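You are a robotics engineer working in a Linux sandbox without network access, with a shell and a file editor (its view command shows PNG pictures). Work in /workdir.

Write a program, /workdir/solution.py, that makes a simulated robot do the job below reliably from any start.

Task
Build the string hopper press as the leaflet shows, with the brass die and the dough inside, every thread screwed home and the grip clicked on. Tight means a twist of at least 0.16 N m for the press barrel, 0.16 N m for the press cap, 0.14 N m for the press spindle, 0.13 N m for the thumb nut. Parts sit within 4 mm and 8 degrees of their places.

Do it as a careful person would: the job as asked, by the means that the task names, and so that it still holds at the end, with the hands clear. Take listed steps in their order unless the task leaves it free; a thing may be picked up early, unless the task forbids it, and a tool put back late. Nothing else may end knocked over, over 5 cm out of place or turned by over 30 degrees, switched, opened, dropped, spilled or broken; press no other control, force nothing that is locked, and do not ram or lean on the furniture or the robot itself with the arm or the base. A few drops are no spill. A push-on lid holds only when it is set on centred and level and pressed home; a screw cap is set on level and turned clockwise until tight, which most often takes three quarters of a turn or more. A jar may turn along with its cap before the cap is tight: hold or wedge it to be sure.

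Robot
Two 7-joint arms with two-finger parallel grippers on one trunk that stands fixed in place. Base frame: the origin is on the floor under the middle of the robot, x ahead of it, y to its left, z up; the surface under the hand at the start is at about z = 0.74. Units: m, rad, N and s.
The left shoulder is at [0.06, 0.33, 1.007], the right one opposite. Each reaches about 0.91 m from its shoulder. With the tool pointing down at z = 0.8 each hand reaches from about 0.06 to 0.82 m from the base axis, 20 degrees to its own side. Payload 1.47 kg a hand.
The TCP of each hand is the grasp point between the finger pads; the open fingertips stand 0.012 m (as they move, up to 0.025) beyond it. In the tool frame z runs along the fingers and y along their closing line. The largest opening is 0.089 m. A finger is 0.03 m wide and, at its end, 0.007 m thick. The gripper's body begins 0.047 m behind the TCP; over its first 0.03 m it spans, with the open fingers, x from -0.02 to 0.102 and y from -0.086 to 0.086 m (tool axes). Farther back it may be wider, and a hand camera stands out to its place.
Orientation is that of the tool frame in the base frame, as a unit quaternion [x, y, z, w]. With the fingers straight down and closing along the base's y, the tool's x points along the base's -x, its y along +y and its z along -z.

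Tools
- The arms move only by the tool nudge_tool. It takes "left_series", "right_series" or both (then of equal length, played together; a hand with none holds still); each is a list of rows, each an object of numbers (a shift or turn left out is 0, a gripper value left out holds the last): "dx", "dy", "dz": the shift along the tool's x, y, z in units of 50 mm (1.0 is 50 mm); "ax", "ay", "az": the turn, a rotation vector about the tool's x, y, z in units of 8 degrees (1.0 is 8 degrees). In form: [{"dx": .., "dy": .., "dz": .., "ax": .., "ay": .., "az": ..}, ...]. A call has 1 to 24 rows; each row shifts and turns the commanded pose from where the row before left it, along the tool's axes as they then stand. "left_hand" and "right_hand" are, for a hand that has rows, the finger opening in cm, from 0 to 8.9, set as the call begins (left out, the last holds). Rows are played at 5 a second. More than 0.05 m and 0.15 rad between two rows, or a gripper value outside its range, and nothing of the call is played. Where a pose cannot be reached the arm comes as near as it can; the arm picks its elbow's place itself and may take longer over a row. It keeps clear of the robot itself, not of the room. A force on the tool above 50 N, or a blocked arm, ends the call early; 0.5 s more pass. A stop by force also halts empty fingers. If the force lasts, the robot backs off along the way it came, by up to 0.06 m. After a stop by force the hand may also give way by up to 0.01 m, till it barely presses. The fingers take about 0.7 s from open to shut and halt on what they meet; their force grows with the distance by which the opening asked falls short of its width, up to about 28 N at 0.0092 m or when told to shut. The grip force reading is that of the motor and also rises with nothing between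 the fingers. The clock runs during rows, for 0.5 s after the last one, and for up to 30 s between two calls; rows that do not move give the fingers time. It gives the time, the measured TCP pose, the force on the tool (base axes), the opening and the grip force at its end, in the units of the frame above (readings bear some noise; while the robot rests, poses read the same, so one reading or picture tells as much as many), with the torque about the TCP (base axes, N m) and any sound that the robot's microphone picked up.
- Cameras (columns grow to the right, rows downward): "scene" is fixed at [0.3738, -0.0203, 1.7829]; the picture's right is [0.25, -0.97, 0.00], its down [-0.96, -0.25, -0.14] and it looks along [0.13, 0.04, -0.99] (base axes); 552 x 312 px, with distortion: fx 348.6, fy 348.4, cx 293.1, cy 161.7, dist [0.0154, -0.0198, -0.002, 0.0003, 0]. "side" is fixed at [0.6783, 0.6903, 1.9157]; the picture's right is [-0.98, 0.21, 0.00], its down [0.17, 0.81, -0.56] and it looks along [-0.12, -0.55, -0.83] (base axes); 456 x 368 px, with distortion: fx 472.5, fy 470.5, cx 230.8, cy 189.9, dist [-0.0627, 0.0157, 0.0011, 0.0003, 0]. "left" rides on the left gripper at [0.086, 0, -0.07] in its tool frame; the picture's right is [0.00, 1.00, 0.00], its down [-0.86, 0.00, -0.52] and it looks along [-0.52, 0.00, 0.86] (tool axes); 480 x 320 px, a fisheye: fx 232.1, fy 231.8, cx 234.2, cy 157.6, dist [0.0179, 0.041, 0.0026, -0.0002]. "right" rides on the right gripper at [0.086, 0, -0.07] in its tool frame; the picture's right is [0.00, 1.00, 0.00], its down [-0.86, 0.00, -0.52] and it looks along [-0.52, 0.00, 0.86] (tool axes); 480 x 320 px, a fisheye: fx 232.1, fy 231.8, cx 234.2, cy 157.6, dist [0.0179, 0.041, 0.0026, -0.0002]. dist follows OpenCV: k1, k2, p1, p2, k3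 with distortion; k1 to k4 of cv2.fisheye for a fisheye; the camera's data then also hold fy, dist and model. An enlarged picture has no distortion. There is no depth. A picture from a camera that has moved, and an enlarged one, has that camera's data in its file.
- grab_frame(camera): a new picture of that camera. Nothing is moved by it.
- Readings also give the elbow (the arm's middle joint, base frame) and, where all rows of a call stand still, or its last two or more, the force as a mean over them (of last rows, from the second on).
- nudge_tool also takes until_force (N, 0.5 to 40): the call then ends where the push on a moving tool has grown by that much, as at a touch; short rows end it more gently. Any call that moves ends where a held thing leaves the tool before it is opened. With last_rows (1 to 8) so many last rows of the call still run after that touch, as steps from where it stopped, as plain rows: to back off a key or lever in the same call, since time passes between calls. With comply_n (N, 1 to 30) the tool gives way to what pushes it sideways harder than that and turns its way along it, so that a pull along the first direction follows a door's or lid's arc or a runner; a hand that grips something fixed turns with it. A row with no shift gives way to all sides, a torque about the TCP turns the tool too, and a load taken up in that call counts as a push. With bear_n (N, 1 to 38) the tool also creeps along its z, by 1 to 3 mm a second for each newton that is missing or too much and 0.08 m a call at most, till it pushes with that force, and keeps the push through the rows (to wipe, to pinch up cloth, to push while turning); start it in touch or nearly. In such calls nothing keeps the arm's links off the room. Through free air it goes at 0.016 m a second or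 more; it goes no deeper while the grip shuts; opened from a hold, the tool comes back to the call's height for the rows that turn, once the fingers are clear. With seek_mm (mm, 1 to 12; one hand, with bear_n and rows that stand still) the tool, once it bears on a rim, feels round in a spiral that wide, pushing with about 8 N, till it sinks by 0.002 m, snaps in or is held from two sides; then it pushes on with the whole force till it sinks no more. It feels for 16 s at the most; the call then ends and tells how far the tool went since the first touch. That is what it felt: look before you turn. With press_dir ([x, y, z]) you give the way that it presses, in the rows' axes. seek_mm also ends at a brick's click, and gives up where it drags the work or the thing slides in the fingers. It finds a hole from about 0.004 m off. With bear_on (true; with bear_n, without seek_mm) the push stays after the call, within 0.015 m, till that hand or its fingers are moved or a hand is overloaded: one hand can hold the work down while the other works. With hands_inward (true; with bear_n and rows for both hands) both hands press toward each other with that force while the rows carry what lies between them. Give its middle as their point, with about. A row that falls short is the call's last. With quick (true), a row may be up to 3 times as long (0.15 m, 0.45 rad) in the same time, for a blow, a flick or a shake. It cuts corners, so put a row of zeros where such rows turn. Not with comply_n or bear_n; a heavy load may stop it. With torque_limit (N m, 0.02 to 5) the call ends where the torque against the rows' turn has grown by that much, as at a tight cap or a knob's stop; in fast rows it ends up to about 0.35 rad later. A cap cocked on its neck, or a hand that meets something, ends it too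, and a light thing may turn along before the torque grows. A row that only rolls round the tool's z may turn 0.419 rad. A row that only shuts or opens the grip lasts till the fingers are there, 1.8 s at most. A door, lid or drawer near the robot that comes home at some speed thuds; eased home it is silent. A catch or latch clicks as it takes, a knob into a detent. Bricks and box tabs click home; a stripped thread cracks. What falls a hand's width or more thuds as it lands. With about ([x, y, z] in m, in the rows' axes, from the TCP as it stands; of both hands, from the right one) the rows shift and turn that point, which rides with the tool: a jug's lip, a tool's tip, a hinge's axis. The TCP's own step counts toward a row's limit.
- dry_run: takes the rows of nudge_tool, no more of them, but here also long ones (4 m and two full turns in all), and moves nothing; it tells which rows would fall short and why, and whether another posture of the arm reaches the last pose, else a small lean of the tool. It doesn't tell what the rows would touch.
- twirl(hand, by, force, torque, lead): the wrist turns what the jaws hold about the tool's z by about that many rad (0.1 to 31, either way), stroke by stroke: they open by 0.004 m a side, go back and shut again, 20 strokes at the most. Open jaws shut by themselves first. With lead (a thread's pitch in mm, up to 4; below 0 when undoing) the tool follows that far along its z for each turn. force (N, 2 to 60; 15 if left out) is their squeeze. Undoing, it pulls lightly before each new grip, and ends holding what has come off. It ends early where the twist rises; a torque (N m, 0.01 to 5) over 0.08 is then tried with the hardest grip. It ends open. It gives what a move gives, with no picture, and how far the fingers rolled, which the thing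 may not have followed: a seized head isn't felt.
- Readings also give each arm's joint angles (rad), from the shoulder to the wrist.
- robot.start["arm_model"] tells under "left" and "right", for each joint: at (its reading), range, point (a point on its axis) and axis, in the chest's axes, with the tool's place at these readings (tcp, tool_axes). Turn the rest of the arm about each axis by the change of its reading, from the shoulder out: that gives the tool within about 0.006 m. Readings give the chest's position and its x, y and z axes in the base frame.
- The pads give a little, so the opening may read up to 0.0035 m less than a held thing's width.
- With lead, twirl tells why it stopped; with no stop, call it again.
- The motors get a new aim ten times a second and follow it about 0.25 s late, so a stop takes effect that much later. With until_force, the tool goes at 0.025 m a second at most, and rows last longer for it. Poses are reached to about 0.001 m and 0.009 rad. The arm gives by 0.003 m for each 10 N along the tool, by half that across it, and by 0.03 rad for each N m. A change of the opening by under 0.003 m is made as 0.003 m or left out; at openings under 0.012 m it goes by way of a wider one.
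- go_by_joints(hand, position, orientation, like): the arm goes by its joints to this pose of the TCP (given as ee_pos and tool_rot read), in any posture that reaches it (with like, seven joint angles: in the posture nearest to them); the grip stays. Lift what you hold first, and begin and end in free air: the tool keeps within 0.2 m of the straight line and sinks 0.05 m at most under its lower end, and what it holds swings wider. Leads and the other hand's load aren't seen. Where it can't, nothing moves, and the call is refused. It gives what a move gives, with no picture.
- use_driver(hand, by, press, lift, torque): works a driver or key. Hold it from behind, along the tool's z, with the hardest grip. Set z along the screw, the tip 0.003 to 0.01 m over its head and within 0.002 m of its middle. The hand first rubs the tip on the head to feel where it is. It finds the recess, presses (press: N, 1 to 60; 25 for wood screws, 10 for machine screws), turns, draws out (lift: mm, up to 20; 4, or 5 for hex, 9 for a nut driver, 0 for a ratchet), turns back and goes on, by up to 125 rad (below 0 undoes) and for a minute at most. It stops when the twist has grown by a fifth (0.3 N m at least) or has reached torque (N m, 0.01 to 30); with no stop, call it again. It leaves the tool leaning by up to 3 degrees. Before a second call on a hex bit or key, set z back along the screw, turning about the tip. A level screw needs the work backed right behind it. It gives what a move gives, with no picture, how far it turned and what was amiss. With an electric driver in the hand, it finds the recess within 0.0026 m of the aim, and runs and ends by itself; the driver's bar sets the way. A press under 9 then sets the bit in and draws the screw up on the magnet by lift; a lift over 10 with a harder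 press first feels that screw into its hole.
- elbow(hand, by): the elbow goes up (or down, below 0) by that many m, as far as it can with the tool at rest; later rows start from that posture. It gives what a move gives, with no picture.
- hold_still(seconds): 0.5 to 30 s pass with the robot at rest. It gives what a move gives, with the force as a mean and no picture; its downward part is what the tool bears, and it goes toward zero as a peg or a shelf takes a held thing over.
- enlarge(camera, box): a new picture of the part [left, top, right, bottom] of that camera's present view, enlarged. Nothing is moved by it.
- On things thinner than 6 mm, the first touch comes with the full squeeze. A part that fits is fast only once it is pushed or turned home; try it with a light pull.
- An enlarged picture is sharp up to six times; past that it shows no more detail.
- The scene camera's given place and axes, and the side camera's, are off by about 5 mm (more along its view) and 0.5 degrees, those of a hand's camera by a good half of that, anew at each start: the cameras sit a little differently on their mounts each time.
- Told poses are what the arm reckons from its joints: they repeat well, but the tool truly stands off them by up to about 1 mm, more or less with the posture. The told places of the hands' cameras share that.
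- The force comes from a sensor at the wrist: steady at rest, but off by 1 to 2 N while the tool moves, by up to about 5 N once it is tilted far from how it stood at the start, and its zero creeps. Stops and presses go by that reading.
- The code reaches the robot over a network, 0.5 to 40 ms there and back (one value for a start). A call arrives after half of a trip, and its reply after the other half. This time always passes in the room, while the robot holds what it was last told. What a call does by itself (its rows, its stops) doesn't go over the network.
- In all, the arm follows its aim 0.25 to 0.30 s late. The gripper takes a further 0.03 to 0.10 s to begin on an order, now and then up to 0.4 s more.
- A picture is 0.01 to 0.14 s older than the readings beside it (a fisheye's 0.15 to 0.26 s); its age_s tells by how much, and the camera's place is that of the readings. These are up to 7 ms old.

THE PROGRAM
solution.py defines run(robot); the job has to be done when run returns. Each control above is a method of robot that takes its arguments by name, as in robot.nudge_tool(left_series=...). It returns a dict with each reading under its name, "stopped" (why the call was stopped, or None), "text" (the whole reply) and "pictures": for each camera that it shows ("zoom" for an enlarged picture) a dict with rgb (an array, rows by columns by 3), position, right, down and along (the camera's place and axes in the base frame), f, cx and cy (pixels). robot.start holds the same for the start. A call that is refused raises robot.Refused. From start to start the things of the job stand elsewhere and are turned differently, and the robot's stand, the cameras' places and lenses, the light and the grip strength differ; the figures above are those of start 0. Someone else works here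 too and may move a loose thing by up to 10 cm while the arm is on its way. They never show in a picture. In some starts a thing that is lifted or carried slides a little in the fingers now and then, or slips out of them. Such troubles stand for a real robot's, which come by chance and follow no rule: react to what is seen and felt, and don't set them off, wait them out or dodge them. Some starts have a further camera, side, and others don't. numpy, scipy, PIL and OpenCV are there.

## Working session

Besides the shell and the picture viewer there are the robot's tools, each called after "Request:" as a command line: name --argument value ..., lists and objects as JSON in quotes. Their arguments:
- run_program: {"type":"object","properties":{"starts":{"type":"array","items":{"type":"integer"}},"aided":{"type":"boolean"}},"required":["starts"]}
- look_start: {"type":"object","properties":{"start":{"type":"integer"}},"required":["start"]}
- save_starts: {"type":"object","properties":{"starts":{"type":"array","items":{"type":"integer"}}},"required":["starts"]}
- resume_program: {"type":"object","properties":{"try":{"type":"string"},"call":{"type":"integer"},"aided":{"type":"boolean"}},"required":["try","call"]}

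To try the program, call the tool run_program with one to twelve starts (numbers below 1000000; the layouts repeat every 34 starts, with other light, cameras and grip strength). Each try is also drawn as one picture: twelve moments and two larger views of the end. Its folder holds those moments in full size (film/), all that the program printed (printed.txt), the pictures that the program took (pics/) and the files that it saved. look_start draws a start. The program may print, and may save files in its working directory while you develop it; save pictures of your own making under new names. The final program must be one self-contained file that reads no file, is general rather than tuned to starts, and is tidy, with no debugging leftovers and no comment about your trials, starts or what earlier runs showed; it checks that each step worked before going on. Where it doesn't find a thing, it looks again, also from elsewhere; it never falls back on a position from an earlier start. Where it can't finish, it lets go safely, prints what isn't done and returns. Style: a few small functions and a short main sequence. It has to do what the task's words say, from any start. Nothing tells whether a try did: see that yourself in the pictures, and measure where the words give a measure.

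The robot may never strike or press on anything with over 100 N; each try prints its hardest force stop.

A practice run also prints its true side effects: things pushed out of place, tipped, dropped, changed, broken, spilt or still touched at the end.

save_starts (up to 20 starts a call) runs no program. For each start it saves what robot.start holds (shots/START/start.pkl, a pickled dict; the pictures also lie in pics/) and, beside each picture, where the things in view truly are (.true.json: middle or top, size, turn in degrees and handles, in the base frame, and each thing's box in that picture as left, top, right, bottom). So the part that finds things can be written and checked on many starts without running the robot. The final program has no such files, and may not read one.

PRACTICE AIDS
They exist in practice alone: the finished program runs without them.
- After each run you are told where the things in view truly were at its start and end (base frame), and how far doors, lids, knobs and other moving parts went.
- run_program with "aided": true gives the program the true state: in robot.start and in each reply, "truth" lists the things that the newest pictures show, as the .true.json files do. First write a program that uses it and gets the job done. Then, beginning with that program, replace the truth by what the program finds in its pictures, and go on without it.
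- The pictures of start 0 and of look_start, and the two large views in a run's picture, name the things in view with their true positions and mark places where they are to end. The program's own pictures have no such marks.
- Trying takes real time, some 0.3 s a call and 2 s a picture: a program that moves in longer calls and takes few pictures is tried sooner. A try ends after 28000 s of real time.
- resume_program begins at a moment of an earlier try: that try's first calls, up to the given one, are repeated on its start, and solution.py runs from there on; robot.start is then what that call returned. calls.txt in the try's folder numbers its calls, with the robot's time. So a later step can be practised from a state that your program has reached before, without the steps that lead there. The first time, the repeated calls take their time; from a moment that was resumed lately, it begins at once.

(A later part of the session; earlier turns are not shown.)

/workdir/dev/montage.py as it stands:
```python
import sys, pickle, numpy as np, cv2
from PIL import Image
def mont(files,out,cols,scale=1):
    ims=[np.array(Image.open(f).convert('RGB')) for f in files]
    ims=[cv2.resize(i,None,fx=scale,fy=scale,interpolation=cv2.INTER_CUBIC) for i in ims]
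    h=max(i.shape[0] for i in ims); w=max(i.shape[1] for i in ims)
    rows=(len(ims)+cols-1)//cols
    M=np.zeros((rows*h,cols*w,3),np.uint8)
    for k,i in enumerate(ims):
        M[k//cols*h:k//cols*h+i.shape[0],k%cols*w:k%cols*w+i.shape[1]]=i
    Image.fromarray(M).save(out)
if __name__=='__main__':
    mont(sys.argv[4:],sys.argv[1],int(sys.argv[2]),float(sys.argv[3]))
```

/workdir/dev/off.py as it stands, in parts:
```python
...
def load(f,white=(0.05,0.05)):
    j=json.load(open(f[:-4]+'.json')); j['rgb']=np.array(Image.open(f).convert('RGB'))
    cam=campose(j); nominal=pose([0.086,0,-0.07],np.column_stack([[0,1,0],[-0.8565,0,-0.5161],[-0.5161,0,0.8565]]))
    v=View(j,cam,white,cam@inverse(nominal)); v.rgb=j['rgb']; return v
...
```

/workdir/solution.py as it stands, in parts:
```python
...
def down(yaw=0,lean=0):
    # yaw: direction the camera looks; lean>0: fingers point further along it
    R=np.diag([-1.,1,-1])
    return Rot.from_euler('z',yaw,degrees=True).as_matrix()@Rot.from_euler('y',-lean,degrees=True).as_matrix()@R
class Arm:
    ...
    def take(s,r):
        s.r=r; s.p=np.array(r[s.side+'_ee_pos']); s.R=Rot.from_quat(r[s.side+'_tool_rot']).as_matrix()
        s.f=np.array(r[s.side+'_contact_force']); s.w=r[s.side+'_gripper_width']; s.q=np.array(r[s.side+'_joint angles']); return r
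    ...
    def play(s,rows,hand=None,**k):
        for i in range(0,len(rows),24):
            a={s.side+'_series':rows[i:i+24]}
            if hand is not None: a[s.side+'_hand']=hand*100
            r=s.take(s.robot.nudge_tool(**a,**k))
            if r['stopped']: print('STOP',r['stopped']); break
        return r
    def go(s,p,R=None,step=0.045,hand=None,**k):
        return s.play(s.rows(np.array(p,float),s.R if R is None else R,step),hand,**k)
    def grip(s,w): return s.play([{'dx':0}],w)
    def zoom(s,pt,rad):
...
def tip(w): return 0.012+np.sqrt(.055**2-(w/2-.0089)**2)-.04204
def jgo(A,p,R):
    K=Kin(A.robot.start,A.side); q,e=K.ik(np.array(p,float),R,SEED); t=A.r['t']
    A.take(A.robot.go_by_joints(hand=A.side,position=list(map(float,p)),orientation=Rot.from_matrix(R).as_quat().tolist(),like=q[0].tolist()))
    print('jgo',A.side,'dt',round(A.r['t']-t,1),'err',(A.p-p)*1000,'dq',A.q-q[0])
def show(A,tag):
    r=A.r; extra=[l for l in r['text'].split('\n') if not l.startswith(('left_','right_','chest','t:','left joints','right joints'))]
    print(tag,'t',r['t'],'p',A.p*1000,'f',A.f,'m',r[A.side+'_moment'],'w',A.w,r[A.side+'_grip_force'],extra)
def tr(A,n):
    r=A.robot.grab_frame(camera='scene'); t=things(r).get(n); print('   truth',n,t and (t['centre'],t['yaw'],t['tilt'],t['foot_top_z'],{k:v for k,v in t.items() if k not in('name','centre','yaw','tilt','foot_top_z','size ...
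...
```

View /workdir/dev/m.png

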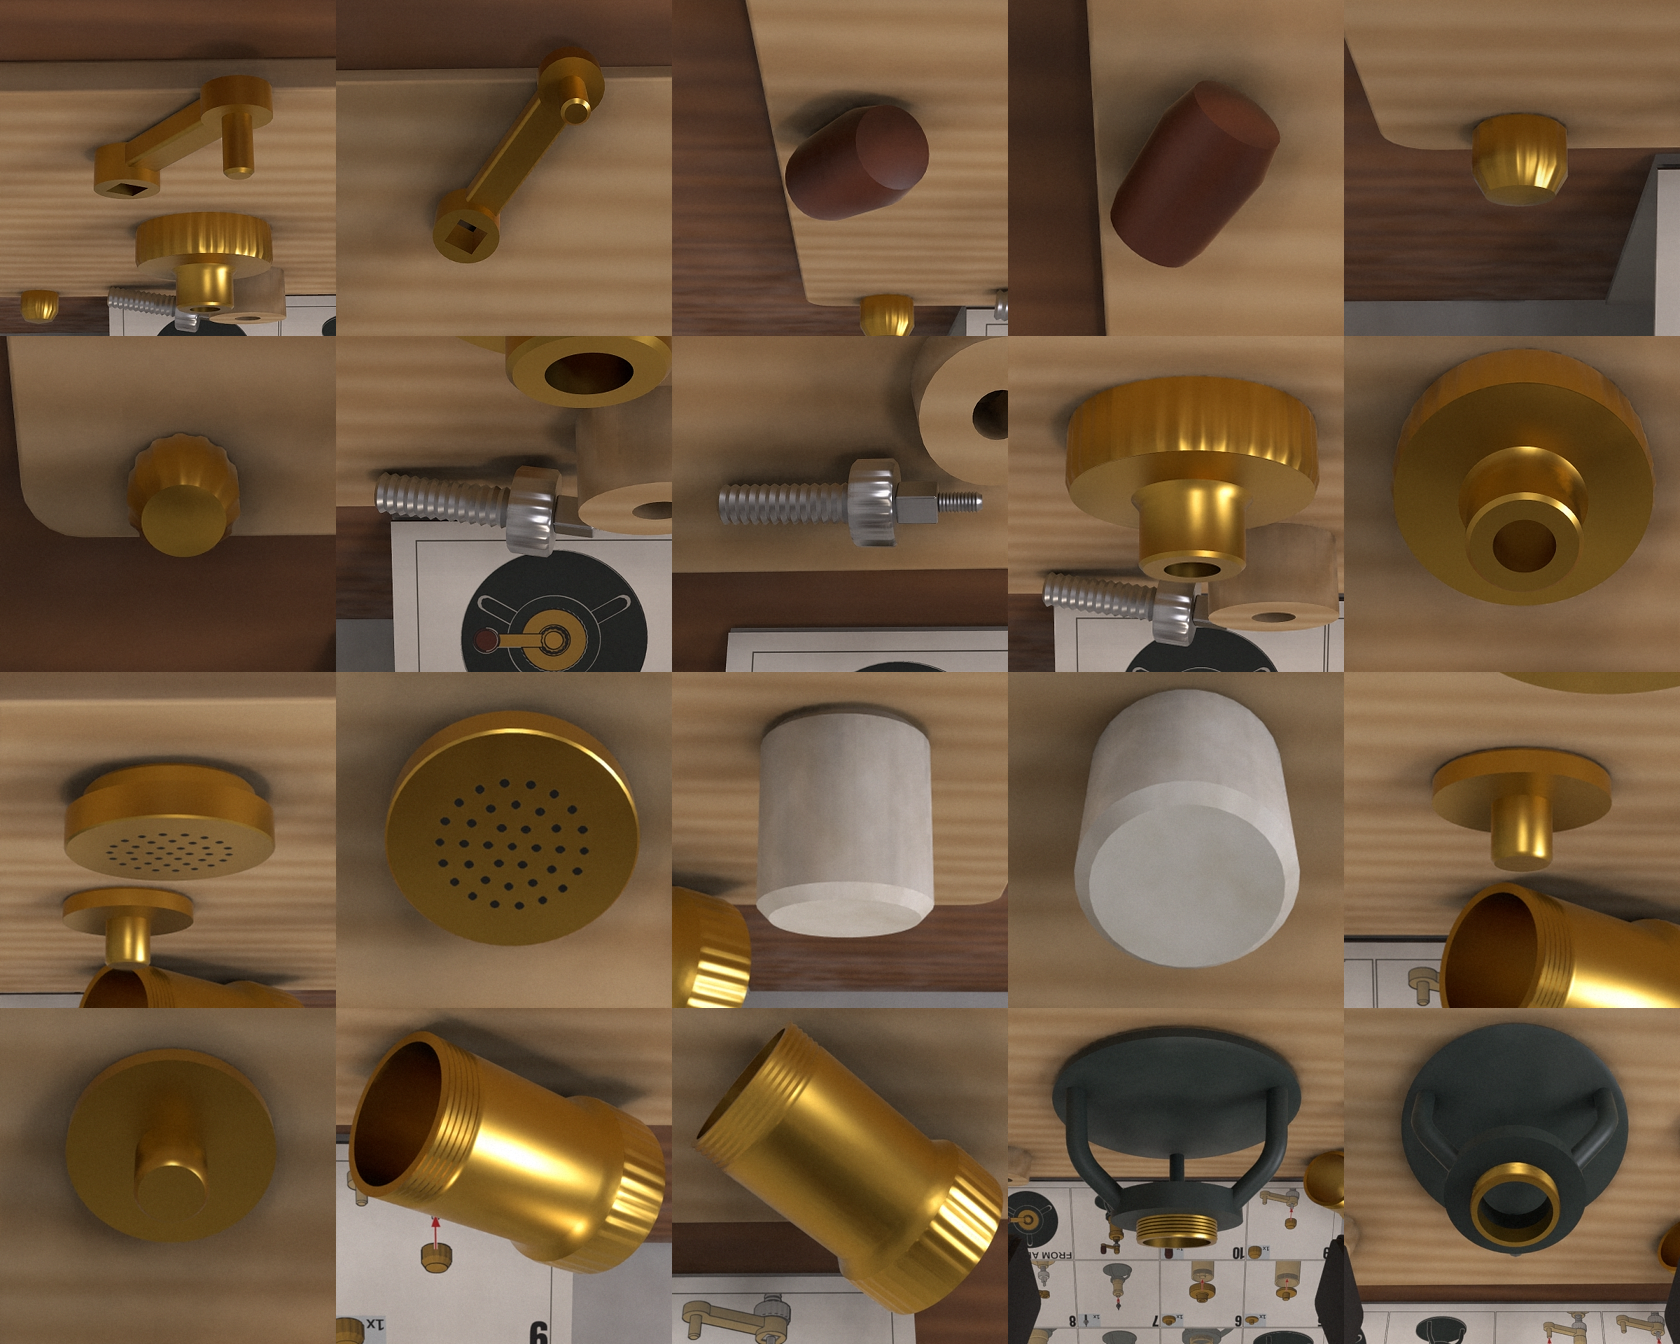

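```bash
cd /workdir; sed '/^def ease/,$d' solution.py > dev/base.py; cat >> dev/base.py <<'EOF'
import pickle
def setup(robot,s=24):
    np.set_printoptions(precision=2,suppress=True,linewidth=200)
    st=pickle.load(open(f'/workdir/shots/{s}/start.pkl','rb'))
    print(list(robot.start.keys()))
    L=Arm(robot,'left'); R=Arm(robot,'right')
    robot.start=st
    return L,R
EOF
cat dev/base.py > solution.py; cat >> solution.py <<'EOF'
def run(robot):
    L,R=setup(robot); S=np.array([0.546,0.003,0]); Rm=down(90)
    D=np.array([0.743,0.255,0.75])
    jgo(L,[D[0],D[1],0.90],Rm); L.grip(0.06); L.go([D[0],D[1],0.75+0.030+tip(0.04)])
    for w in (0.043,0.039): L.grip(w); L.play([{'dx':0}]*3); show(L,'dough')
    L.go([D[0],D[1],0.9],step=0.02); show(L,'lift'); L.play([{'dx':0}]); L.zoom(L.p-[0,0,0.03],0.05); tr(L,'rice dough roll')
    jgo(L,[S[0],S[1],0.98],Rm); L.go([S[0],S[1],0.916+tip(0.04)],until_force=3); show(L,'set')
    L.grip(0.05); show(L,'open'); L.go(L.p+[0,0,0.06]); tr(L,'rice dough roll')
    D=np.array([0.599,0.221,0.75])
    jgo(L,[D[0],D[1],0.95],Rm); L.grip(0.04); L.go([D[0],D[1],0.75+0.010+tip(0.014)]); L.grip(0); show(L,'piston')
    L.go([D[0],D[1],0.97]); show(L,'lift'); L.play([{'dx':0}]); L.zoom(L.p-[0,0,0.03],0.04)
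    jgo(L,[S[0],S[1],0.96],Rm); L.go([S[0],S[1],0.916+tip(0.014)],until_force=3); show(L,'set')
    L.grip(0.025); show(L,'open'); L.go(L.p+[0,0,0.06]); tr(L,'press piston');L.play([{'dx':0}]); L.zoom([S[0],S[1],0.915],0.04)
    jgo(L,[0.3,0.45,1.05],Rm); Rm=down(-90)
    D=np.array([0.710,-0.199,0.75])
    jgo(R,[D[0],D[1],0.90],Rm); R.grip(0.05); R.go([D[0],D[1],0.75+0.019+tip(0.024)]); R.grip(0); show(R,'cap')
    R.go([D[0],D[1],0.97]); show(R,'lift'); R.play([{'dx':0}]); R.zoom(R.p-[0,0,0.03],0.04)
    jgo(R,[S[0],S[1],0.965],Rm); R.go([S[0],S[1],0.93],until_force=4); show(R,'set'); tr(R,'press cap')
    R.play([{'dx':0}]*2,bear_n=8); show(R,'bear'); tr(R,'press cap')
    for i in range(8):
        R.take(robot.twirl(hand='right',by=6,force=20,torque=0.22,lead=1.5)); show(R,'twirl'); tr(R,'press cap')
        if 'twist' in R.r['text']: break
    R.go(R.p+[0,0,0.06]); tr(R,'press barrel')
EOF
```

```text
(no output)
```

Request:
resume_program --try "007_start24" --call 60 --aided true

```text
start 24: the program ran to its end; ended at 227 s after 61 calls; force stops 0; side effects: none; picture: runs/009_start24/film.png
truly, at the start (base frame, m): press stand middle [0.601, 0.0, 0.796], turned 95.0 degrees; brass die middle [0.523, 0.138, 0.757], turned 90.0 degrees; rice dough roll middle [0.743, 0.255, 0.772], turned -71.0 degrees; press piston middle [0.599, 0.221, 0.76], turned -37.0 degrees; press crank middle [0.511, -0.187, 0.762], turned 126.0 degrees; press barrel middle [0.698, 0.143, 0.792], turned 90.0 degrees; press cap middle [0.71, -0.199, 0.767], turned 60.0 degrees; press spindle middle [0.736, -0.064, 0.762], turned -11.0 degrees; thumb nut middle [0.524, -0.275, 0.759], turned 65.0 degrees; crank grip middle [0.699, -0.328, 0.751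], turned 135.0 degrees; steel star die middle [0.523, 0.238, 0.757], turned 90.0 degrees; beech board middle [0.613, 0.003, 0.757], turned -90.0 degrees
truly, at the end (base frame, m): press stand middle [0.545, 0.003, 0.796], turned 99.0 degrees; brass die middle [0.545, 0.003, 0.843], turned 90.0 degrees; rice dough roll middle [0.742, 0.255, 0.772], turned -70.0 degrees; press piston middle [0.545, 0.002, 0.86], turned -33.0 degrees; press crank middle [0.51, -0.187, 0.762], turned 126.0 degrees; press barrel middle [0.545, 0.003, 0.873], turned 95.0 degrees; press cap middle [0.713, -0.199, 0.767], turned 50.0 degrees; press spindle middle [0.735, -0.064, 0.762], turned -15.0 degrees; thumb nut middle [0.522, -0.275, 0.759], turned 65.0 degrees; crank grip middle [0.699, -0.328, 0.751], turned 135.0 degrees; beech board middle [0.611, 0.003, 0.757], turned -90.0 degrees; steel star die middle [0.522, 0.238, 0.757], turned 90.0 degrees; string hopper press leaflet middle [0.884, -0.004, 0.873], turned -91.0 degrees
left the tool; the commanded pose is now the measured one']
jgo right dt 2.0 err [ 0.5 -0.2  0.2] dq [ 0.01  0.   -0.01 -0.    0.    0.   -0.  ]
set t 208.1 p [546.5   2.8 929.8] f [ 0.3 -0.3  0.2] m [0.04, 0.05, 0.02] w 0.0 19.5 []
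   truth press cap ([0.713, -0.199, 0.767], 50.0, 0, [0.75, 0.784], {})
bear t 209.1 p [546.2   2.7 922.9] f [ 0.3 -0.2 -0.1] m [0.02, 0.05, 0.02] w 0.0 19.4 []
   truth press cap ([0.713, -0.199, 0.767], 50.0, 0, [0.75, 0.784], {})
twirl t 211.1 p [546.4   2.8 923.4] f [ 0.4 -0.3  0.1] m [0.03, 0.06, 0.02] w 0.0 19.5 ['fingers rolled: 0.0', 'strokes: 0', 'stopped: the jaws are shut, and hold nothing']
   truth press cap ([0.713, -0.199, 0.767], 50.0, 0, [0.75, 0.784], {})
twirl t 213.2 p [546.4   2.8 923.4] f [ 0.2 -0.4  0. ] m [0.05, 0.05, 0.01] w 0.0 19.5 ['fingers rolled: 0.0', 'strokes: 0', 'stopped: the jaws are shut, and hold nothing']
   truth press cap ([0.713, -0.199, 0.767], 50.0, 0, [0.75, 0.784], {})
twirl t 215.2 p [546.4   2.8 923.4] f [ 0.3 -0.3  0. ] m [0.02, 0.06, 0.02] w 0.0 19.7 ['fingers rolled: 0.0', 'strokes: 0', 'stopped: the jaws are shut, and hold nothing']
   truth press cap ([0.713, -0.199, 0.767], 50.0, 0, [0.75, 0.784], {})
twirl t 217.2 p [546.4   2.8 923.4] f [ 0.3 -0.2  0. ] m [0.02, 0.05, 0.02] w 0.0 19.1 ['fingers rolled: 0.0', 'strokes: 0', 'stopped: the jaws are shut, and hold nothing']
   truth press cap ([0.713, -0.199, 0.767], 50.0, 0, [0.75, 0.784], {})
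twirl t 219.3 p [546.4   2.8 923.4] f [ 0.2 -0.4  0. ] m [0.04, 0.03, 0.02] w 0.0 19.6 ['fingers rolled: 0.0', 'strokes: 0', 'stopped: the jaws are shut, and hold nothing']
   truth press cap ([0.713, -0.199, 0.767], 50.0, 0, [0.75, 0.784], {})
twirl t 221.3 p [546.4   2.8 923.4] f [ 0.1 -0.4 -0.1] m [0.05, 0.02, 0.02] w 0.0 19.5 ['fingers rolled: 0.0', 'strokes: 0', 'stopped: the jaws are shut, and hold nothing']
   truth press cap ([0.713, -0.199, 0.767], 50.0, 0, [0.75, 0.784], {})
twirl t 223.4 p [546.4   2.8 923.4] f [ 0.1 -0.3  0. ] m [0.04, 0.03, 0.02] w 0.0 19.5 ['fingers rolled: 0.0', 'strokes: 0', 'stopped: the jaws are shut, and hold nothing']
   truth press cap ([0.713, -0.199, 0.767], 50.0, 0, [0.75, 0.784], {})
twirl t 225.4 p [546.3   2.8 923.4] f [ 0.2 -0.5  0. ] m [0.07, 0.03, 0.03] w 0.0 20.0 ['fingers rolled: 0.0', 'strokes: 0', 'stopped: the jaws are shut, and hold nothing']
   truth press cap ([0.713, -0.199, 0.767], 50.0, 0, [0.75, 0.784], {})
   truth press barrel ([0.545, 0.003, 0.873], 95.0, 0, [0.83, 0.915], {})
```

```bash
cd /workdir; cat runs/009_start24/printed.txt | cut -c1-330 | head -30; ls runs/009_start24/pics; python dev/montage.py dev/m.png 4 0.8 runs/009_start24/pics/*zoom.png
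```

```text
['stopped', 'text', 't', 'left_ee_pos', 'left_tool_rot', 'left_contact_force', 'left_moment', 'left_gripper_width', 'left_grip_force', 'left_joint angles', 'left_elbow', 'right_ee_pos', 'right_tool_rot', 'right_contact_force', 'right_moment', 'right_gripper_width', 'right_grip_force', 'right_joint angles', 'right_elbow', 'chest 
jgo left dt 2.5 err [-0.4  0.6  0.2] dq [-0.02  0.    0.04 -0.01 -0.03  0.    0.01]
dough t 167.6 p [742.8 254.7 804.5] f [-0.6  0.4  0.3] m [-0.08, -0.08, 0.0] w 0.0428 0.1 []
dough t 170.0 p [742.8 254.7 804.5] f [-0.7  0.4  0.4] m [-0.07, -0.08, 0.0] w 0.0388 0.0 []
lift t 171.7 p [743.1 254.9 899.7] f [-0.9  0.4  0.1] m [-0.08, -0.12, 0.01] w 0.0388 0.1 []
   truth rice dough roll ([0.742, 0.255, 0.772], -70.0, 0, [0.75, 0.794], {})
jgo left dt 2.2 err [ 1.1  1.1 -0.5] dq [-0.02  0.    0.02  0.   -0.   -0.    0.  ]
set t 177.5 p [544.9   1.4 940.1] f [-0.5  0.6  0.5] m [-0.08, -0.09, 0.0] w 0.0388 0.1 []
open t 178.5 p [544.8   1.4 940.1] f [-0.4  0.6  0.2] m [-0.09, -0.06, 0.01] w 0.0496 0.0 []
   truth rice dough roll ([0.742, 0.255, 0.772], -70.0, 0, [0.75, 0.794], {})
jgo left dt 1.3 err [ 0.7  0.9 -0.4] dq [ 0.  0. -0. -0.  0.  0. -0.]
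piston t 185.1 p [599.  220.6 785.8] f [-0.4  0.3  0.3] m [-0.08, -0.04, 0.02] w 0.014 28.0 []
lift t 186.6 p [598.  221.2 968.7] f [-0.4  0.8 -1.7] m [-0.11, -0.05, 0.0] w 0.014 27.8 []
jgo left dt 1.2 err [ 0.8 -0.9  0.7] dq [ 0.    0.   -0.01 -0.01  0.    0.   -0.  ]
STOP stopped in row 1 (left hand): the force on the tool changed by as much as was asked; the commanded pose now lies on the row's line, as far along as the tool got
set t 189.9 p [545.5   3.1 948.7] f [-0.3  0.5 -0.4] m [-0.12, -0.08, 0.0] w 0.014 28.3 ["stopped in row 1 (left hand): the force on the tool changed by as much as was asked; the commanded pose now lies on the row's line, as far along as the tool got"]
open t 190.9 p [545.4   3.1 948.8] f [-0.5  0.7  0.2] m [-0.11, -0.07, 0.0] w 0.0248 0.0 []
   truth press piston ([0.545, 0.002, 0.86], -33.0, 0, [0.85, 0.87], {})
jgo left dt 2.0 err [-0.3  0.3  0.3] dq [ 0. -0. -0.  0.  0. -0.  0.]
jgo right dt 38.6 err [-0.1 -0.5  0.7] dq [-0.02 -0.    0.03  0.   -0.02 -0.    0.01]
cap t 202.2 p [ 710.  -198.7  794. ] f [ 0.2  0.  -0.3] m [0.05, 0.04, -0.01] w 0.0232 27.2 []
STOP stopped in row 4 (right hand): the held thing left the tool; the commanded pose is now the measured one
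lift t 203.4 p [ 710.2 -199.   938.3] f [ 0.1 -0.3 -0.6] m [0.04, 0.03, 0.02] w 0.0 19.3 ['stopped in row 4 (right hand): the held thing left the tool; the commanded pose is now the measured one']
jgo right dt 2.0 err [ 0.5 -0.2  0.2] dq [ 0.01  0.   -0.01 -0.    0.    0.   -0.  ]
set t 208.1 p [546.5   2.8 929.8] f [ 0.3 -0.3  0.2] m [0.04, 0.05, 0.02] w 0.0 19.5 []
   truth press cap ([0.713, -0.199, 0.767], 50.0, 0, [0.75, 0.784], {})
bear t 209.1 p [546.2   2.7 922.9] f [ 0.3 -0.2 -0.1] m [0.02, 0.05, 0.02] w 0.0 19.4 []
   truth press cap ([0.713, -0.199, 0.767], 50.0, 0, [0.75, 0.784], {})
twirl t 211.1 p [546.4   2.8 923.4] f [ 0.4 -0.3  0.1] m [0.03, 0.06, 0.02] w 0.0 19.5 ['fingers rolled: 0.0', 'strokes: 0', 'stopped: the jaws are shut, and hold nothing']
   truth press cap ([0.713, -0.199, 0.767], 50.0, 0, [0.75, 0.784], {})
074_scene.json
074_scene.png
085_zoom.json
085_zoom.png
086_scene.json
086_scene.png
091_scene.json
091_scene.png
098_zoom.json
098_zoom.png
104_scene.json
104_scene.png
106_zoom.json
106_zoom.png
115_zoom.json
115_zoom.png
118_scene.json
118_scene.png
120_scene.json
120_scene.png
122_scene.json
122_scene.png
124_scene.json
124_scene.png
126_scene.json
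126_scene.png
128_scene.json
128_scene.png
130_scene.json
130_scene.png
132_scene.json
132_scene.png
134_scene.json
134_scene.png
136_scene.json
136_scene.png
138_scene.json
138_scene.png
```

View /workdir/dev/m.png

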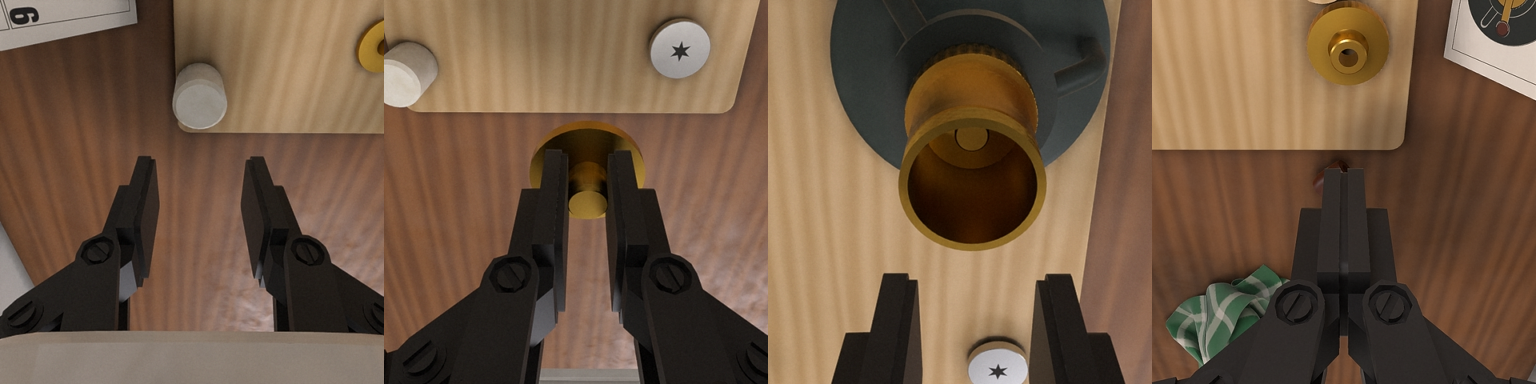

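```bash
cd /workdir; sed -i 's/    print(list(robot.start.keys()))//' dev/base.py; cat dev/base.py > solution.py; cat >> solution.py <<'EOF'
def run(robot):
    L,R=setup(robot); S=np.array([0.5455,0.003,0]); Rm=down(90)
    D=np.array([0.742,0.255,0.75])
    jgo(L,[D[0],D[1],0.90],Rm); L.grip(0.06); L.go([D[0],D[1],0.75+0.030+tip(0.04)])
    for w in (0.038,0.037,0.036,0.035,0.033):
        L.grip(w); L.play([{'dx':0}]*2); show(L,'dough'); 
        if L.r['left_grip_force']>2: break
        L.grip(0.046)
    L.play([{'dx':0}]); L.zoom(L.p-[0,0,0.03],0.05)
    L.go([D[0],D[1],0.9],step=0.02); show(L,'lift'); L.play([{'dx':0}]); L.zoom(L.p-[0,0,0.03],0.05); tr(L,'rice dough roll')
    jgo(L,[S[0],S[1],0.98],Rm); L.go([S[0],S[1],0.916+tip(0.04)],until_force=3); show(L,'set')
    L.grip(0.05); show(L,'open'); L.go(L.p+[0,0,0.06]); tr(L,'rice dough roll')
    D=np.array([0.599,0.221,0.75])
    jgo(L,[D[0],D[1],0.95],Rm); L.grip(0.04); L.go([D[0],D[1],0.75+0.010+tip(0.014)]); L.grip(0); show(L,'piston')
    L.go([D[0],D[1],0.97]); show(L,'lift')
    jgo(L,[S[0],S[1],0.96],Rm); L.go([S[0],S[1],0.916+tip(0.014)],until_force=3); show(L,'set')
    L.grip(0.025); show(L,'open'); L.go(L.p+[0,0,0.06]); tr(L,'press piston');L.play([{'dx':0}]); L.zoom([S[0],S[1],0.915],0.04)
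    jgo(L,[0.3,0.45,1.05],Rm); Rm=down(-90)
    for k in range(3):
        D=np.array(tr(R,'press cap')['centre'])
        jgo(R,[D[0],D[1],0.90],Rm); R.grip(0.05); R.go([D[0],D[1],0.75+0.019+tip(0.024)]); R.grip(0); show(R,'cap')
        for i in range(4):
            R.go(R.p+[0,0,0.02]); show(R,'lift')
        if R.w>0.01: break
    R.go([D[0],D[1],0.97]); show(R,'lift'); R.play([{'dx':0}]); R.zoom(R.p-[0,0,0.03],0.04)
    jgo(R,[S[0],S[1],0.97],Rm); R.go([S[0],S[1],0.93],until_force=4); show(R,'set'); tr(R,'press cap')
    R.play([{'dx':0}]*2,bear_n=8); show(R,'bear'); tr(R,'press cap')
    for i in range(8):
        R.take(robot.twirl(hand='right',by=6,force=20,torque=0.22,lead=1.5)); show(R,'twirl'); tr(R,'press cap')
        if 'stopped' in R.r['text']: break
    R.go(R.p+[0,0,0.06]); tr(R,'press barrel')
EOF
```

```text
(no output)
```

Request:
resume_program --try "007_start24" --call 60 --aided true

```text
start 24: the program ran to its end; ended at 302 s after 62 calls; force stops 0; side effects: none; picture: runs/010_start24/film.png
truly, at the start (base frame, m): press stand middle [0.601, 0.0, 0.796], turned 95.0 degrees; brass die middle [0.523, 0.138, 0.757], turned 90.0 degrees; rice dough roll middle [0.743, 0.255, 0.772], turned -71.0 degrees; press piston middle [0.599, 0.221, 0.76], turned -37.0 degrees; press crank middle [0.511, -0.187, 0.762], turned 126.0 degrees; press barrel middle [0.698, 0.143, 0.792], turned 90.0 degrees; press cap middle [0.71, -0.199, 0.767], turned 60.0 degrees; press spindle middle [0.736, -0.064, 0.762], turned -11.0 degrees; thumb nut middle [0.524, -0.275, 0.759], turned 65.0 degrees; crank grip middle [0.699, -0.328, 0.751], turned 135.0 degrees; steel star die middle [0.523, 0.238, 0.757], turned 90.0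 degrees; beech board middle [0.613, 0.003, 0.757], turned -90.0 degrees
truly, at the end (base frame, m): press stand middle [0.545, 0.003, 0.796], turned 99.0 degrees; brass die middle [0.545, 0.003, 0.843], turned 90.0 degrees; rice dough roll middle [0.544, 0.002, 0.872], turned -69.0 degrees; press piston middle [0.545, 0.003, 0.904], turned -38.0 degrees; press crank middle [0.51, -0.187, 0.762], turned 126.0 degrees; press barrel middle [0.545, 0.003, 0.873], turned 95.0 degrees; press cap middle [0.545, 0.003, 0.92], turned 63.0 degrees; press spindle middle [0.735, -0.064, 0.762], turned -15.0 degrees; thumb nut middle [0.522, -0.275, 0.759], turned 65.0 degrees; crank grip middle [0.699, -0.328, 0.751], turned 135.0 degrees; beech board middle [0.611, 0.003, 0.757], turned -90.0 degrees; steel star die middle [0.522, 0.238, 0.757], turned 90.0 degrees; string hopper press leaflet middle [0.884, -0.004, 0.873], turned -91.0 degrees
 [0.894, 0.914], {})
jgo left dt 2.2 err [-0.1  0.1  0.2] dq [-0. -0.  0.  0. -0. -0.  0.]
   truth press cap ([0.708, -0.199, 0.767], 60.0, 0, [0.75, 0.784], {})
jgo right dt 42.8 err [-0.4  1.  -1.1] dq [-0.02  0.    0.03 -0.01 -0.02  0.01  0.01]
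cap t 206.9 p [ 708.9 -198.9  795.7] f [0.9 0.9 1. ] m [0.04, 0.01, 0.01] w 0.0232 28.0 []
lift t 207.8 p [ 708.2 -199.5  814.3] f [-0.3 -0.7 -1.4] m [0.1, -0.04, 0.01] w 0.0232 27.4 []
lift t 208.7 p [ 708.4 -198.9  834.7] f [ 0.2 -0.4 -1.5] m [0.06, 0.03, 0.01] w 0.0232 27.3 []
lift t 210.2 p [ 708.3 -197.6  853.9] f [ 0.  -0.3 -2. ] m [0.05, 0.01, 0.02] w 0.0232 28.0 []
lift t 211.7 p [ 708.2 -198.5  874.1] f [ 0.2 -0.4 -2.3] m [0.06, 0.04, 0.01] w 0.0232 28.1 []
lift t 213.0 p [ 707.8 -199.2  971. ] f [ 0.2 -0.2 -1.9] m [0.02, 0.04, 0.01] w 0.0232 27.8 []
jgo right dt 1.3 err [ 0.  -0.5 -0.2] dq [ 0.01  0.   -0.01 -0.    0.    0.   -0.  ]
STOP stopped in row 1 (right hand): the force on the tool changed by as much as was asked; the commanded pose now lies on the row's line, as far along as the tool got
set t 216.6 p [545.3   2.8 955.1] f [ 0.2 -0.2 -2.2] m [0.06, -0.02, 0.02] w 0.0228 28.4 ["stopped in row 1 (right hand): the force on the tool changed by as much as was asked; the commanded pose now lies on the row's line, as far along as the tool got"]
   truth press cap ([0.545, 0.003, 0.926], 54.0, 0, [0.909, 0.943], {})
bear t 217.5 p [545.4   2.9 955.1] f [-5.1 -4.3  6.5] m [-0.07, 0.17, 0.01] w 0.0228 27.5 []
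   truth press cap ([0.545, 0.003, 0.926], 54.0, 0, [0.909, 0.943], {})
twirl t 235.6 p [545.8   2.6 953.7] f [ 0.3 -0.2  0. ] m [0.03, 0.05, 0.02] w 0.0356 0.0 ['fingers rolled: 6.004', 'strokes: 3']
   truth press cap ([0.545, 0.003, 0.924], 72.0, 0, [0.907, 0.941], {})
twirl t 261.9 p [545.5   2.9 951.9] f [ 0.2 -0.3 -0.1] m [0.04, 0.03, 0.01] w 0.0356 0.0 ['fingers rolled: 6.004', 'strokes: 3']
   truth press cap ([0.545, 0.003, 0.922], 89.0, 0, [0.905, 0.939], {})
twirl t 288.7 p [545.7   2.9 950.6] f [ 0.  -0.2  0. ] m [0.02, 0.0, 0.02] w 0.0356 0.0 ['fingers rolled: 6.004', 'strokes: 3']
   truth press cap ([0.545, 0.003, 0.92], 105.0, 0, [0.903, 0.937], {})
twirl t 301.5 p [545.3   3.1 950.4] f [-0.1 -0.2 -0.1] m [0.02, -0.01, 0.03] w 0.0356 0.1 ['fingers rolled: 0.524', 'strokes: 2', 'stopped: the twist at the wrist rose to the torque asked for']
   truth press cap ([0.545, 0.003, 0.92], 63.0, 0, [0.903, 0.937], {})
   truth press barrel ([0.545, 0.003, 0.873], 95.0, 0, [0.83, 0.915], {})
```

```bash
cd /workdir; cat runs/010_start24/printed.txt | cut -c1-230 | head -40;  python dev/montage.py dev/m.png 4 0.8 runs/010_start24/pics/*zoom.png
```

```text
jgo left dt 2.5 err [-0.4  0.8  0.1] dq [-0.02  0.01  0.03 -0.01 -0.03  0.01  0.01]
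dough t 166.6 p [743.3 253.9 803.2] f [-0.7  0.5  0.1] m [-0.08, -0.07, 0.01] w 0.038 1.3 []
dough t 170.3 p [742.6 254.6 803.8] f [-0.9  0.3  0. ] m [-0.06, -0.11, 0.01] w 0.0376 1.2 []
dough t 173.1 p [742.8 254.6 804. ] f [-0.8  0.4  2.2] m [-0.06, -0.08, 0.01] w 0.0364 2.2 []
lift t 175.4 p [741.  254.9 898.4] f [-0.5  0.6 -0.8] m [-0.1, -0.07, 0.01] w 0.0364 1.9 []
   truth rice dough roll ([0.741, 0.256, 0.867], -70.0, 0, [0.845, 0.889], {})
jgo left dt 2.1 err [ 0.9  0.4 -0.1] dq [-0.01  0.    0.01 -0.   -0.   -0.    0.  ]
STOP stopped in row 1 (left hand): the force on the tool changed by as much as was asked; the commanded pose now lies on the row's line, as far along as the tool got
set t 180.0 p [545.7   3.  961.7] f [-0.6  0.7 -0.3] m [-0.12, -0.09, 0.01] w 0.0364 1.6 ["stopped in row 1 (left hand): the force on the tool changed by as much as was asked; the commanded pose now lies on the row's line, as far 
open t 181.7 p [545.7   2.8 962.9] f [-0.6  0.8  0.4] m [-0.11, -0.08, 0.01] w 0.0504 0.0 []
   truth rice dough roll ([0.544, 0.002, 0.872], -69.0, 0, [0.85, 0.894], {})
jgo left dt 2.0 err [-0.7 -0.5 -0.3] dq [-0.  0.  0.  0. -0.  0.  0.]
piston t 188.9 p [599.5 220.6 784.7] f [-0.7  0.5  0.2] m [-0.06, -0.12, 0.01] w 0.014 27.7 []
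lift t 190.6 p [598.4 221.1 971.2] f [-0.6  0.5 -0.6] m [-0.08, -0.09, 0.0] w 0.014 27.8 []
jgo left dt 2.0 err [1.  0.8 0.5] dq [-0.    0.   -0.   -0.01  0.    0.01 -0.  ]
set t 194.7 p [545.1   2.1 940.9] f [-0.3  0.6 -0.7] m [-0.08, -0.06, 0.0] w 0.014 27.7 []
open t 195.7 p [545.1   2.  940.9] f [-0.6  0.5  0.3] m [-0.1, -0.09, 0.01] w 0.0248 0.0 []
   truth press piston ([0.544, 0.003, 0.904], -38.0, 0, [0.894, 0.914], {})
jgo left dt 2.2 err [-0.1  0.1  0.2] dq [-0. -0.  0.  0. -0. -0.  0.]
   truth press cap ([0.708, -0.199, 0.767], 60.0, 0, [0.75, 0.784], {})
jgo right dt 42.8 err [-0.4  1.  -1.1] dq [-0.02  0.    0.03 -0.01 -0.02  0.01  0.01]
cap t 206.9 p [ 708.9 -198.9  795.7] f [0.9 0.9 1. ] m [0.04, 0.01, 0.01] w 0.0232 28.0 []
lift t 207.8 p [ 708.2 -199.5  814.3] f [-0.3 -0.7 -1.4] m [0.1, -0.04, 0.01] w 0.0232 27.4 []
lift t 208.7 p [ 708.4 -198.9  834.7] f [ 0.2 -0.4 -1.5] m [0.06, 0.03, 0.01] w 0.0232 27.3 []
lift t 210.2 p [ 708.3 -197.6  853.9] f [ 0.  -0.3 -2. ] m [0.05, 0.01, 0.02] w 0.0232 28.0 []
lift t 211.7 p [ 708.2 -198.5  874.1] f [ 0.2 -0.4 -2.3] m [0.06, 0.04, 0.01] w 0.0232 28.1 []
lift t 213.0 p [ 707.8 -199.2  971. ] f [ 0.2 -0.2 -1.9] m [0.02, 0.04, 0.01] w 0.0232 27.8 []
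jgo right dt 1.3 err [ 0.  -0.5 -0.2] dq [ 0.01  0.   -0.01 -0.    0.    0.   -0.  ]
STOP stopped in row 1 (right hand): the force on the tool changed by as much as was asked; the commanded pose now lies on the row's line, as far along as the tool got
set t 216.6 p [545.3   2.8 955.1] f [ 0.2 -0.2 -2.2] m [0.06, -0.02, 0.02] w 0.0228 28.4 ["stopped in row 1 (right hand): the force on the tool changed by as much as was asked; the commanded pose now lies on the row's line, as far
   truth press cap ([0.545, 0.003, 0.926], 54.0, 0, [0.909, 0.943], {})
bear t 217.5 p [545.4   2.9 955.1] f [-5.1 -4.3  6.5] m [-0.07, 0.17, 0.01] w 0.0228 27.5 []
   truth press cap ([0.545, 0.003, 0.926], 54.0, 0, [0.909, 0.943], {})
twirl t 235.6 p [545.8   2.6 953.7] f [ 0.3 -0.2  0. ] m [0.03, 0.05, 0.02] w 0.0356 0.0 ['fingers rolled: 6.004', 'strokes: 3']
   truth press cap ([0.545, 0.003, 0.924], 72.0, 0, [0.907, 0.941], {})
twirl t 261.9 p [545.5   2.9 951.9] f [ 0.2 -0.3 -0.1] m [0.04, 0.03, 0.01] w 0.0356 0.0 ['fingers rolled: 6.004', 'strokes: 3']
   truth press cap ([0.545, 0.003, 0.922], 89.0, 0, [0.905, 0.939], {})
twirl t 288.7 p [545.7   2.9 950.6] f [ 0.  -0.2  0. ] m [0.02, 0.0, 0.02] w 0.0356 0.0 ['fingers rolled: 6.004', 'strokes: 3']
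   truth press cap ([0.545, 0.003, 0.92], 105.0, 0, [0.903, 0.937], {})
twirl t 301.5 p [545.3   3.1 950.4] f [-0.1 -0.2 -0.1] m [0.02, -0.01, 0.03] w 0.0356 0.1 ['fingers rolled: 0.524', 'strokes: 2', 'stopped: the twist at the wrist rose to the torque asked for']
```

View /workdir/dev/m.png

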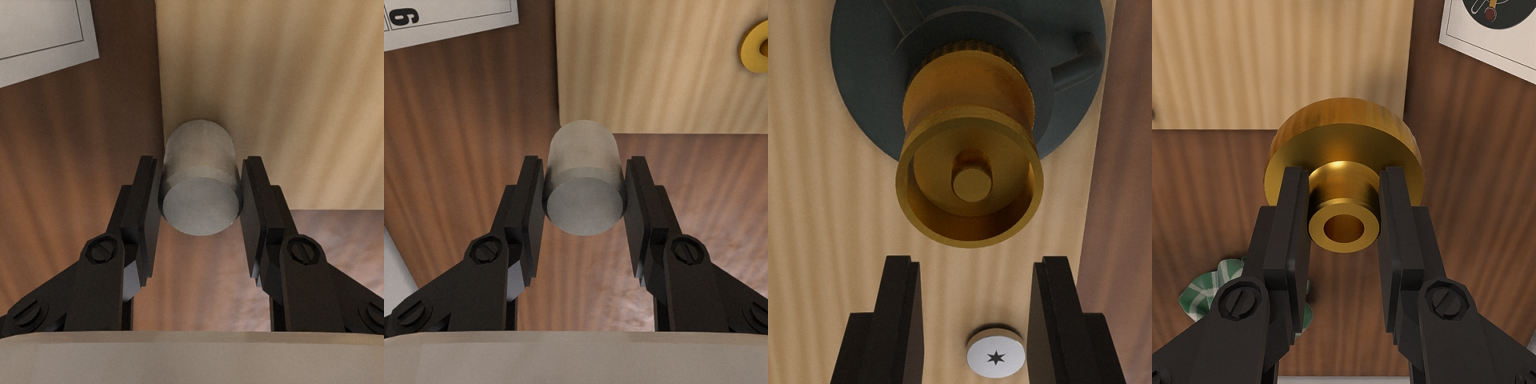

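```bash
cd /workdir
tail -3 runs/010_start24/calls.txt; cat dev/base.py > solution.py; cat >> solution.py <<'EOF'
def run(robot):
    L,R=setup(robot); Rm=down(-90)
    for n,D in (('press spindle',(0.735,-0.064,0.762)),('press crank',(0.51,-0.187,0.755)),('thumb nut',(0.522,-0.275,0.759)),('crank grip',(0.699,-0.328,0.751))):
        D=np.array(D)
        for yaw,lean in ((-90,0),(-150,-25)):
            Rm=down(yaw,lean); cam=np.array([-0.516,0,0.857])
            p=D-Rm@(np.array([0.086,0,-0.07])+cam*0.22)
            jgo(R,p,Rm); R.play([{'dx':0}],0.089); R.zoom(D,0.045)
    jgo(R,[0.6,-0.2,1.02],down(-90))
EOF
```

```text
120 301.5 s grab_frame
121 302.5 s nudge_tool
122 302.5 s grab_frame
```

Request:
resume_program --try "010_start24" --call 122 --aided true

```text
start 24: the program crashed; ended at 303 s after 1 calls; force stops 0; side effects: none; picture: runs/011_start24/film.png
truly, at the start (base frame, m): press stand middle [0.601, 0.0, 0.796], turned 95.0 degrees; brass die middle [0.523, 0.138, 0.757], turned 90.0 degrees; rice dough roll middle [0.743, 0.255, 0.772], turned -71.0 degrees; press piston middle [0.599, 0.221, 0.76], turned -37.0 degrees; press crank middle [0.511, -0.187, 0.762], turned 126.0 degrees; press barrel middle [0.698, 0.143, 0.792], turned 90.0 degrees; press cap middle [0.71, -0.199, 0.767], turned 60.0 degrees; press spindle middle [0.736, -0.064, 0.762], turned -11.0 degrees; thumb nut middle [0.524, -0.275, 0.759], turned 65.0 degrees; crank grip middle [0.699, -0.328, 0.751], turned 135.0 degrees; steel star die middle [0.523, 0.238, 0.757], turned 90.0 degrees; beech board middle [0.613, 0.003, 0.757], turned -90.0 degrees
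truly, at the end (base frame, m): press stand middle [0.545, 0.003, 0.796], turned 99.0 degrees; brass die middle [0.545, 0.003, 0.843], turned 90.0 degrees; rice dough roll middle [0.544, 0.002, 0.872], turned -69.0 degrees; press piston middle [0.545, 0.003, 0.904], turned -38.0 degrees; press crank middle [0.51, -0.187, 0.762], turned 126.0 degrees; press barrel middle [0.545, 0.003, 0.873], turned 95.0 degrees; press cap middle [0.545, 0.003, 0.92], turned 63.0 degrees; press spindle middle [0.735, -0.064, 0.762], turned -15.0 degrees; thumb nut middle [0.522, -0.275, 0.759], turned 65.0 degrees; crank grip middle [0.699, -0.328, 0.751], turned 135.0 degrees; beech board middle [0.611, 0.003, 0.757], turned -90.0 degrees; steel star die middle [0.522, 0.238, 0.757], turned 90.0 degrees; string hopper press leaflet middle [0.884, -0.004, 0.873], turned -91.0 degrees
Traceback (most recent call last):
  File "solution.py", line 98, in run
    jgo(R,p,Rm); R.play([{'dx':0}],0.089); R.zoom(D,0.045)
    ~~~^^^^^^^^
  File "solution.py", line 76, in jgo
    A.take(A.robot.go_by_joints(hand=A.side,position=list(map(float,p)),orientation=Rot.from_matrix(R).as_quat().tolist(),like=q[0].tolist()))
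           ~~~~~~~~~~~~~~~~~~~~^^^^^^^^^^^^^^^^^^^^^^^^^^^^^^^^^^^^^^^^^^^^^^^^^^^^^^^^^^^^^^^^^^^^^^^^^^^^^^^^^^^^^^^^^^^^^^^^^^^^^^^^^^^^^^
Refused: it found no way there; nothing moved
```

```bash
cd /workdir; python dev/montage.py dev/m.png 4 0.8 runs/011_start24/pics/*zoom.png; ls runs/011_start24/pics; tail -1 runs/011_start24/calls.txt
```

```text
146_scene.json
146_scene.png
122 302.5 s grab_frameTraceback (most recent call last):
  File "/workdir/dev/montage.py", line 13, in <module>
    mont(sys.argv[4:],sys.argv[1],int(sys.argv[2]),float(sys.argv[3]))
    ~~~~^^^^^^^^^^^^^^^^^^^^^^^^^^^^^^^^^^^^^^^^^^^^^^^^^^^^^^^^^^^^^^
  File "/workdir/dev/montage.py", line 4, in mont
    ims=[np.array(Image.open(f).convert('RGB')) for f in files]
                  ~~~~~~~~~~^^^
    fp = builtins.open(filename, "rb")
FileNotFoundError: [Errno 2] No such file or directory: 'runs/011_start24/pics/*zoom.png'
```

View /workdir/dev/m.png

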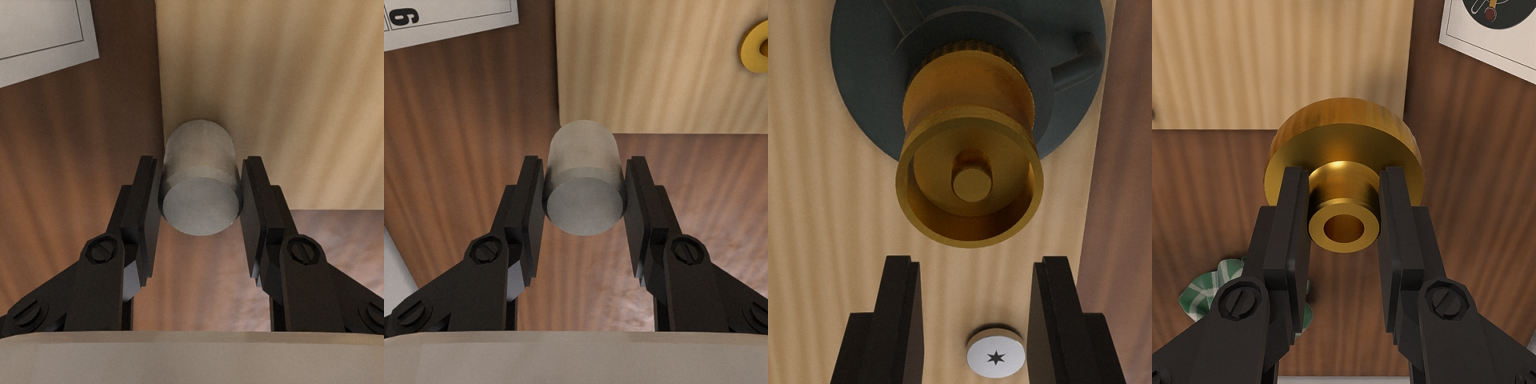

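```bash
cd /workdir; cat dev/base.py > solution.py; cat >> solution.py <<'EOF'
def run(robot):
    L,R=setup(robot); Rm=down(-90)
    jgo(R,[0.55,-0.2,1.02],down(-90))
    for n,D in (('press spindle',(0.735,-0.064,0.762)),('press crank',(0.51,-0.187,0.755)),('thumb nut',(0.522,-0.275,0.759)),('crank grip',(0.699,-0.328,0.751))):
        D=np.array(D)
        for yaw,lean in ((20,0),(90,10)):
            Rm=down(yaw,lean); cam=np.array([-0.516,0,0.857])
            p=D-Rm@(np.array([0.086,0,-0.07])+cam*0.24)
            try: jgo(R,p,Rm); R.play([{'dx':0}],0.089); R.zoom(D,0.045)
            except robot.Refused as e: print(n,yaw,p,e)
    jgo(R,[0.6,-0.2,1.02],down(-90))
EOF
```

```text
(no output)
```

Request:
resume_program --try "010_start24" --call 122 --aided true

```text
start 24: the program ran to its end; ended at 339 s after 26 calls; force stops 0; side effects: none; picture: runs/012_start24/film.png
truly, at the start (base frame, m): press stand middle [0.601, 0.0, 0.796], turned 95.0 degrees; brass die middle [0.523, 0.138, 0.757], turned 90.0 degrees; rice dough roll middle [0.743, 0.255, 0.772], turned -71.0 degrees; press piston middle [0.599, 0.221, 0.76], turned -37.0 degrees; press crank middle [0.511, -0.187, 0.762], turned 126.0 degrees; press barrel middle [0.698, 0.143, 0.792], turned 90.0 degrees; press cap middle [0.71, -0.199, 0.767], turned 60.0 degrees; press spindle middle [0.736, -0.064, 0.762], turned -11.0 degrees; thumb nut middle [0.524, -0.275, 0.759], turned 65.0 degrees; crank grip middle [0.699, -0.328, 0.751], turned 135.0 degrees; steel star die middle [0.523, 0.238, 0.757], turned 90.0 degrees; beech board middle [0.613, 0.003, 0.757], turned -90.0 degrees
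truly, at the end (base frame, m): press stand middle [0.545, 0.003, 0.796], turned 99.0 degrees; press crank middle [0.51, -0.187, 0.762], turned 126.0 degrees; press barrel middle [0.545, 0.003, 0.873], turned 95.0 degrees; press cap middle [0.545, 0.003, 0.92], turned 63.0 degrees; press spindle middle [0.735, -0.064, 0.762], turned -15.0 degrees; thumb nut middle [0.522, -0.275, 0.759], turned 65.0 degrees; crank grip middle [0.699, -0.328, 0.751], turned 135.0 degrees; beech board middle [0.611, 0.003, 0.757], turned -90.0 degrees; string hopper press leaflet middle [0.884, -0.004, 0.873], turned -91.0 degrees; steel star die middle [0.522, 0.238, 0.757], turned 90.0 degrees; green napkin middle [0.588, -0.564, 0.763], its own corners [[0.603, -0.567, 0.741], [0.621, -0.46, 0.741], [0.556, -0.495, 0.754], [0.571, -0.683, 0.741]], 23% lying open
jgo right dt 3.3 err [-0.3  0.1  0. ] dq [-0.02 -0.    0.02  0.   -0.   -0.    0.  ]
jgo right dt 2.7 err [0.76 0.24 0.62] dq [-0.09  0.02  0.19 -0.02 -0.16  0.01  0.06]
jgo right dt 6.2 err [0.3  0.23 0.25] dq [ 0.02  0.   -0.04 -0.01  0.04  0.01 -0.02]
jgo right dt 2.4 err [ 0.16 -0.36  0.02] dq [-1.09 -0.02  1.09  0.    0.04 -0.   -0.03]
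jgo right dt 2.5 err [0.   0.33 0.75] dq [-0.04 -0.    0.04 -0.   -0.   -0.   -0.  ]
jgo right dt 2.3 err [0.66 0.04 0.32] dq [-0.03  0.    0.03 -0.    0.    0.   -0.  ]
jgo right dt 2.5 err [-0.3  -0.07  0.05] dq [ 0.04  0.   -0.04 -0.   -0.   -0.    0.  ]
jgo right dt 2.4 err [ 0.36  0.04 -0.58] dq [ 0.03  0.   -0.04 -0.01  0.03  0.01 -0.01]
jgo right dt 2.3 err [0.1  0.33 0.15] dq [-0.   -0.    0.01  0.   -0.01 -0.01  0.  ]
jgo right dt 3.7 err [-0.1  0.1  0.2] dq [-0.03 -0.    0.03  0.   -0.01 -0.    0.  ]
```

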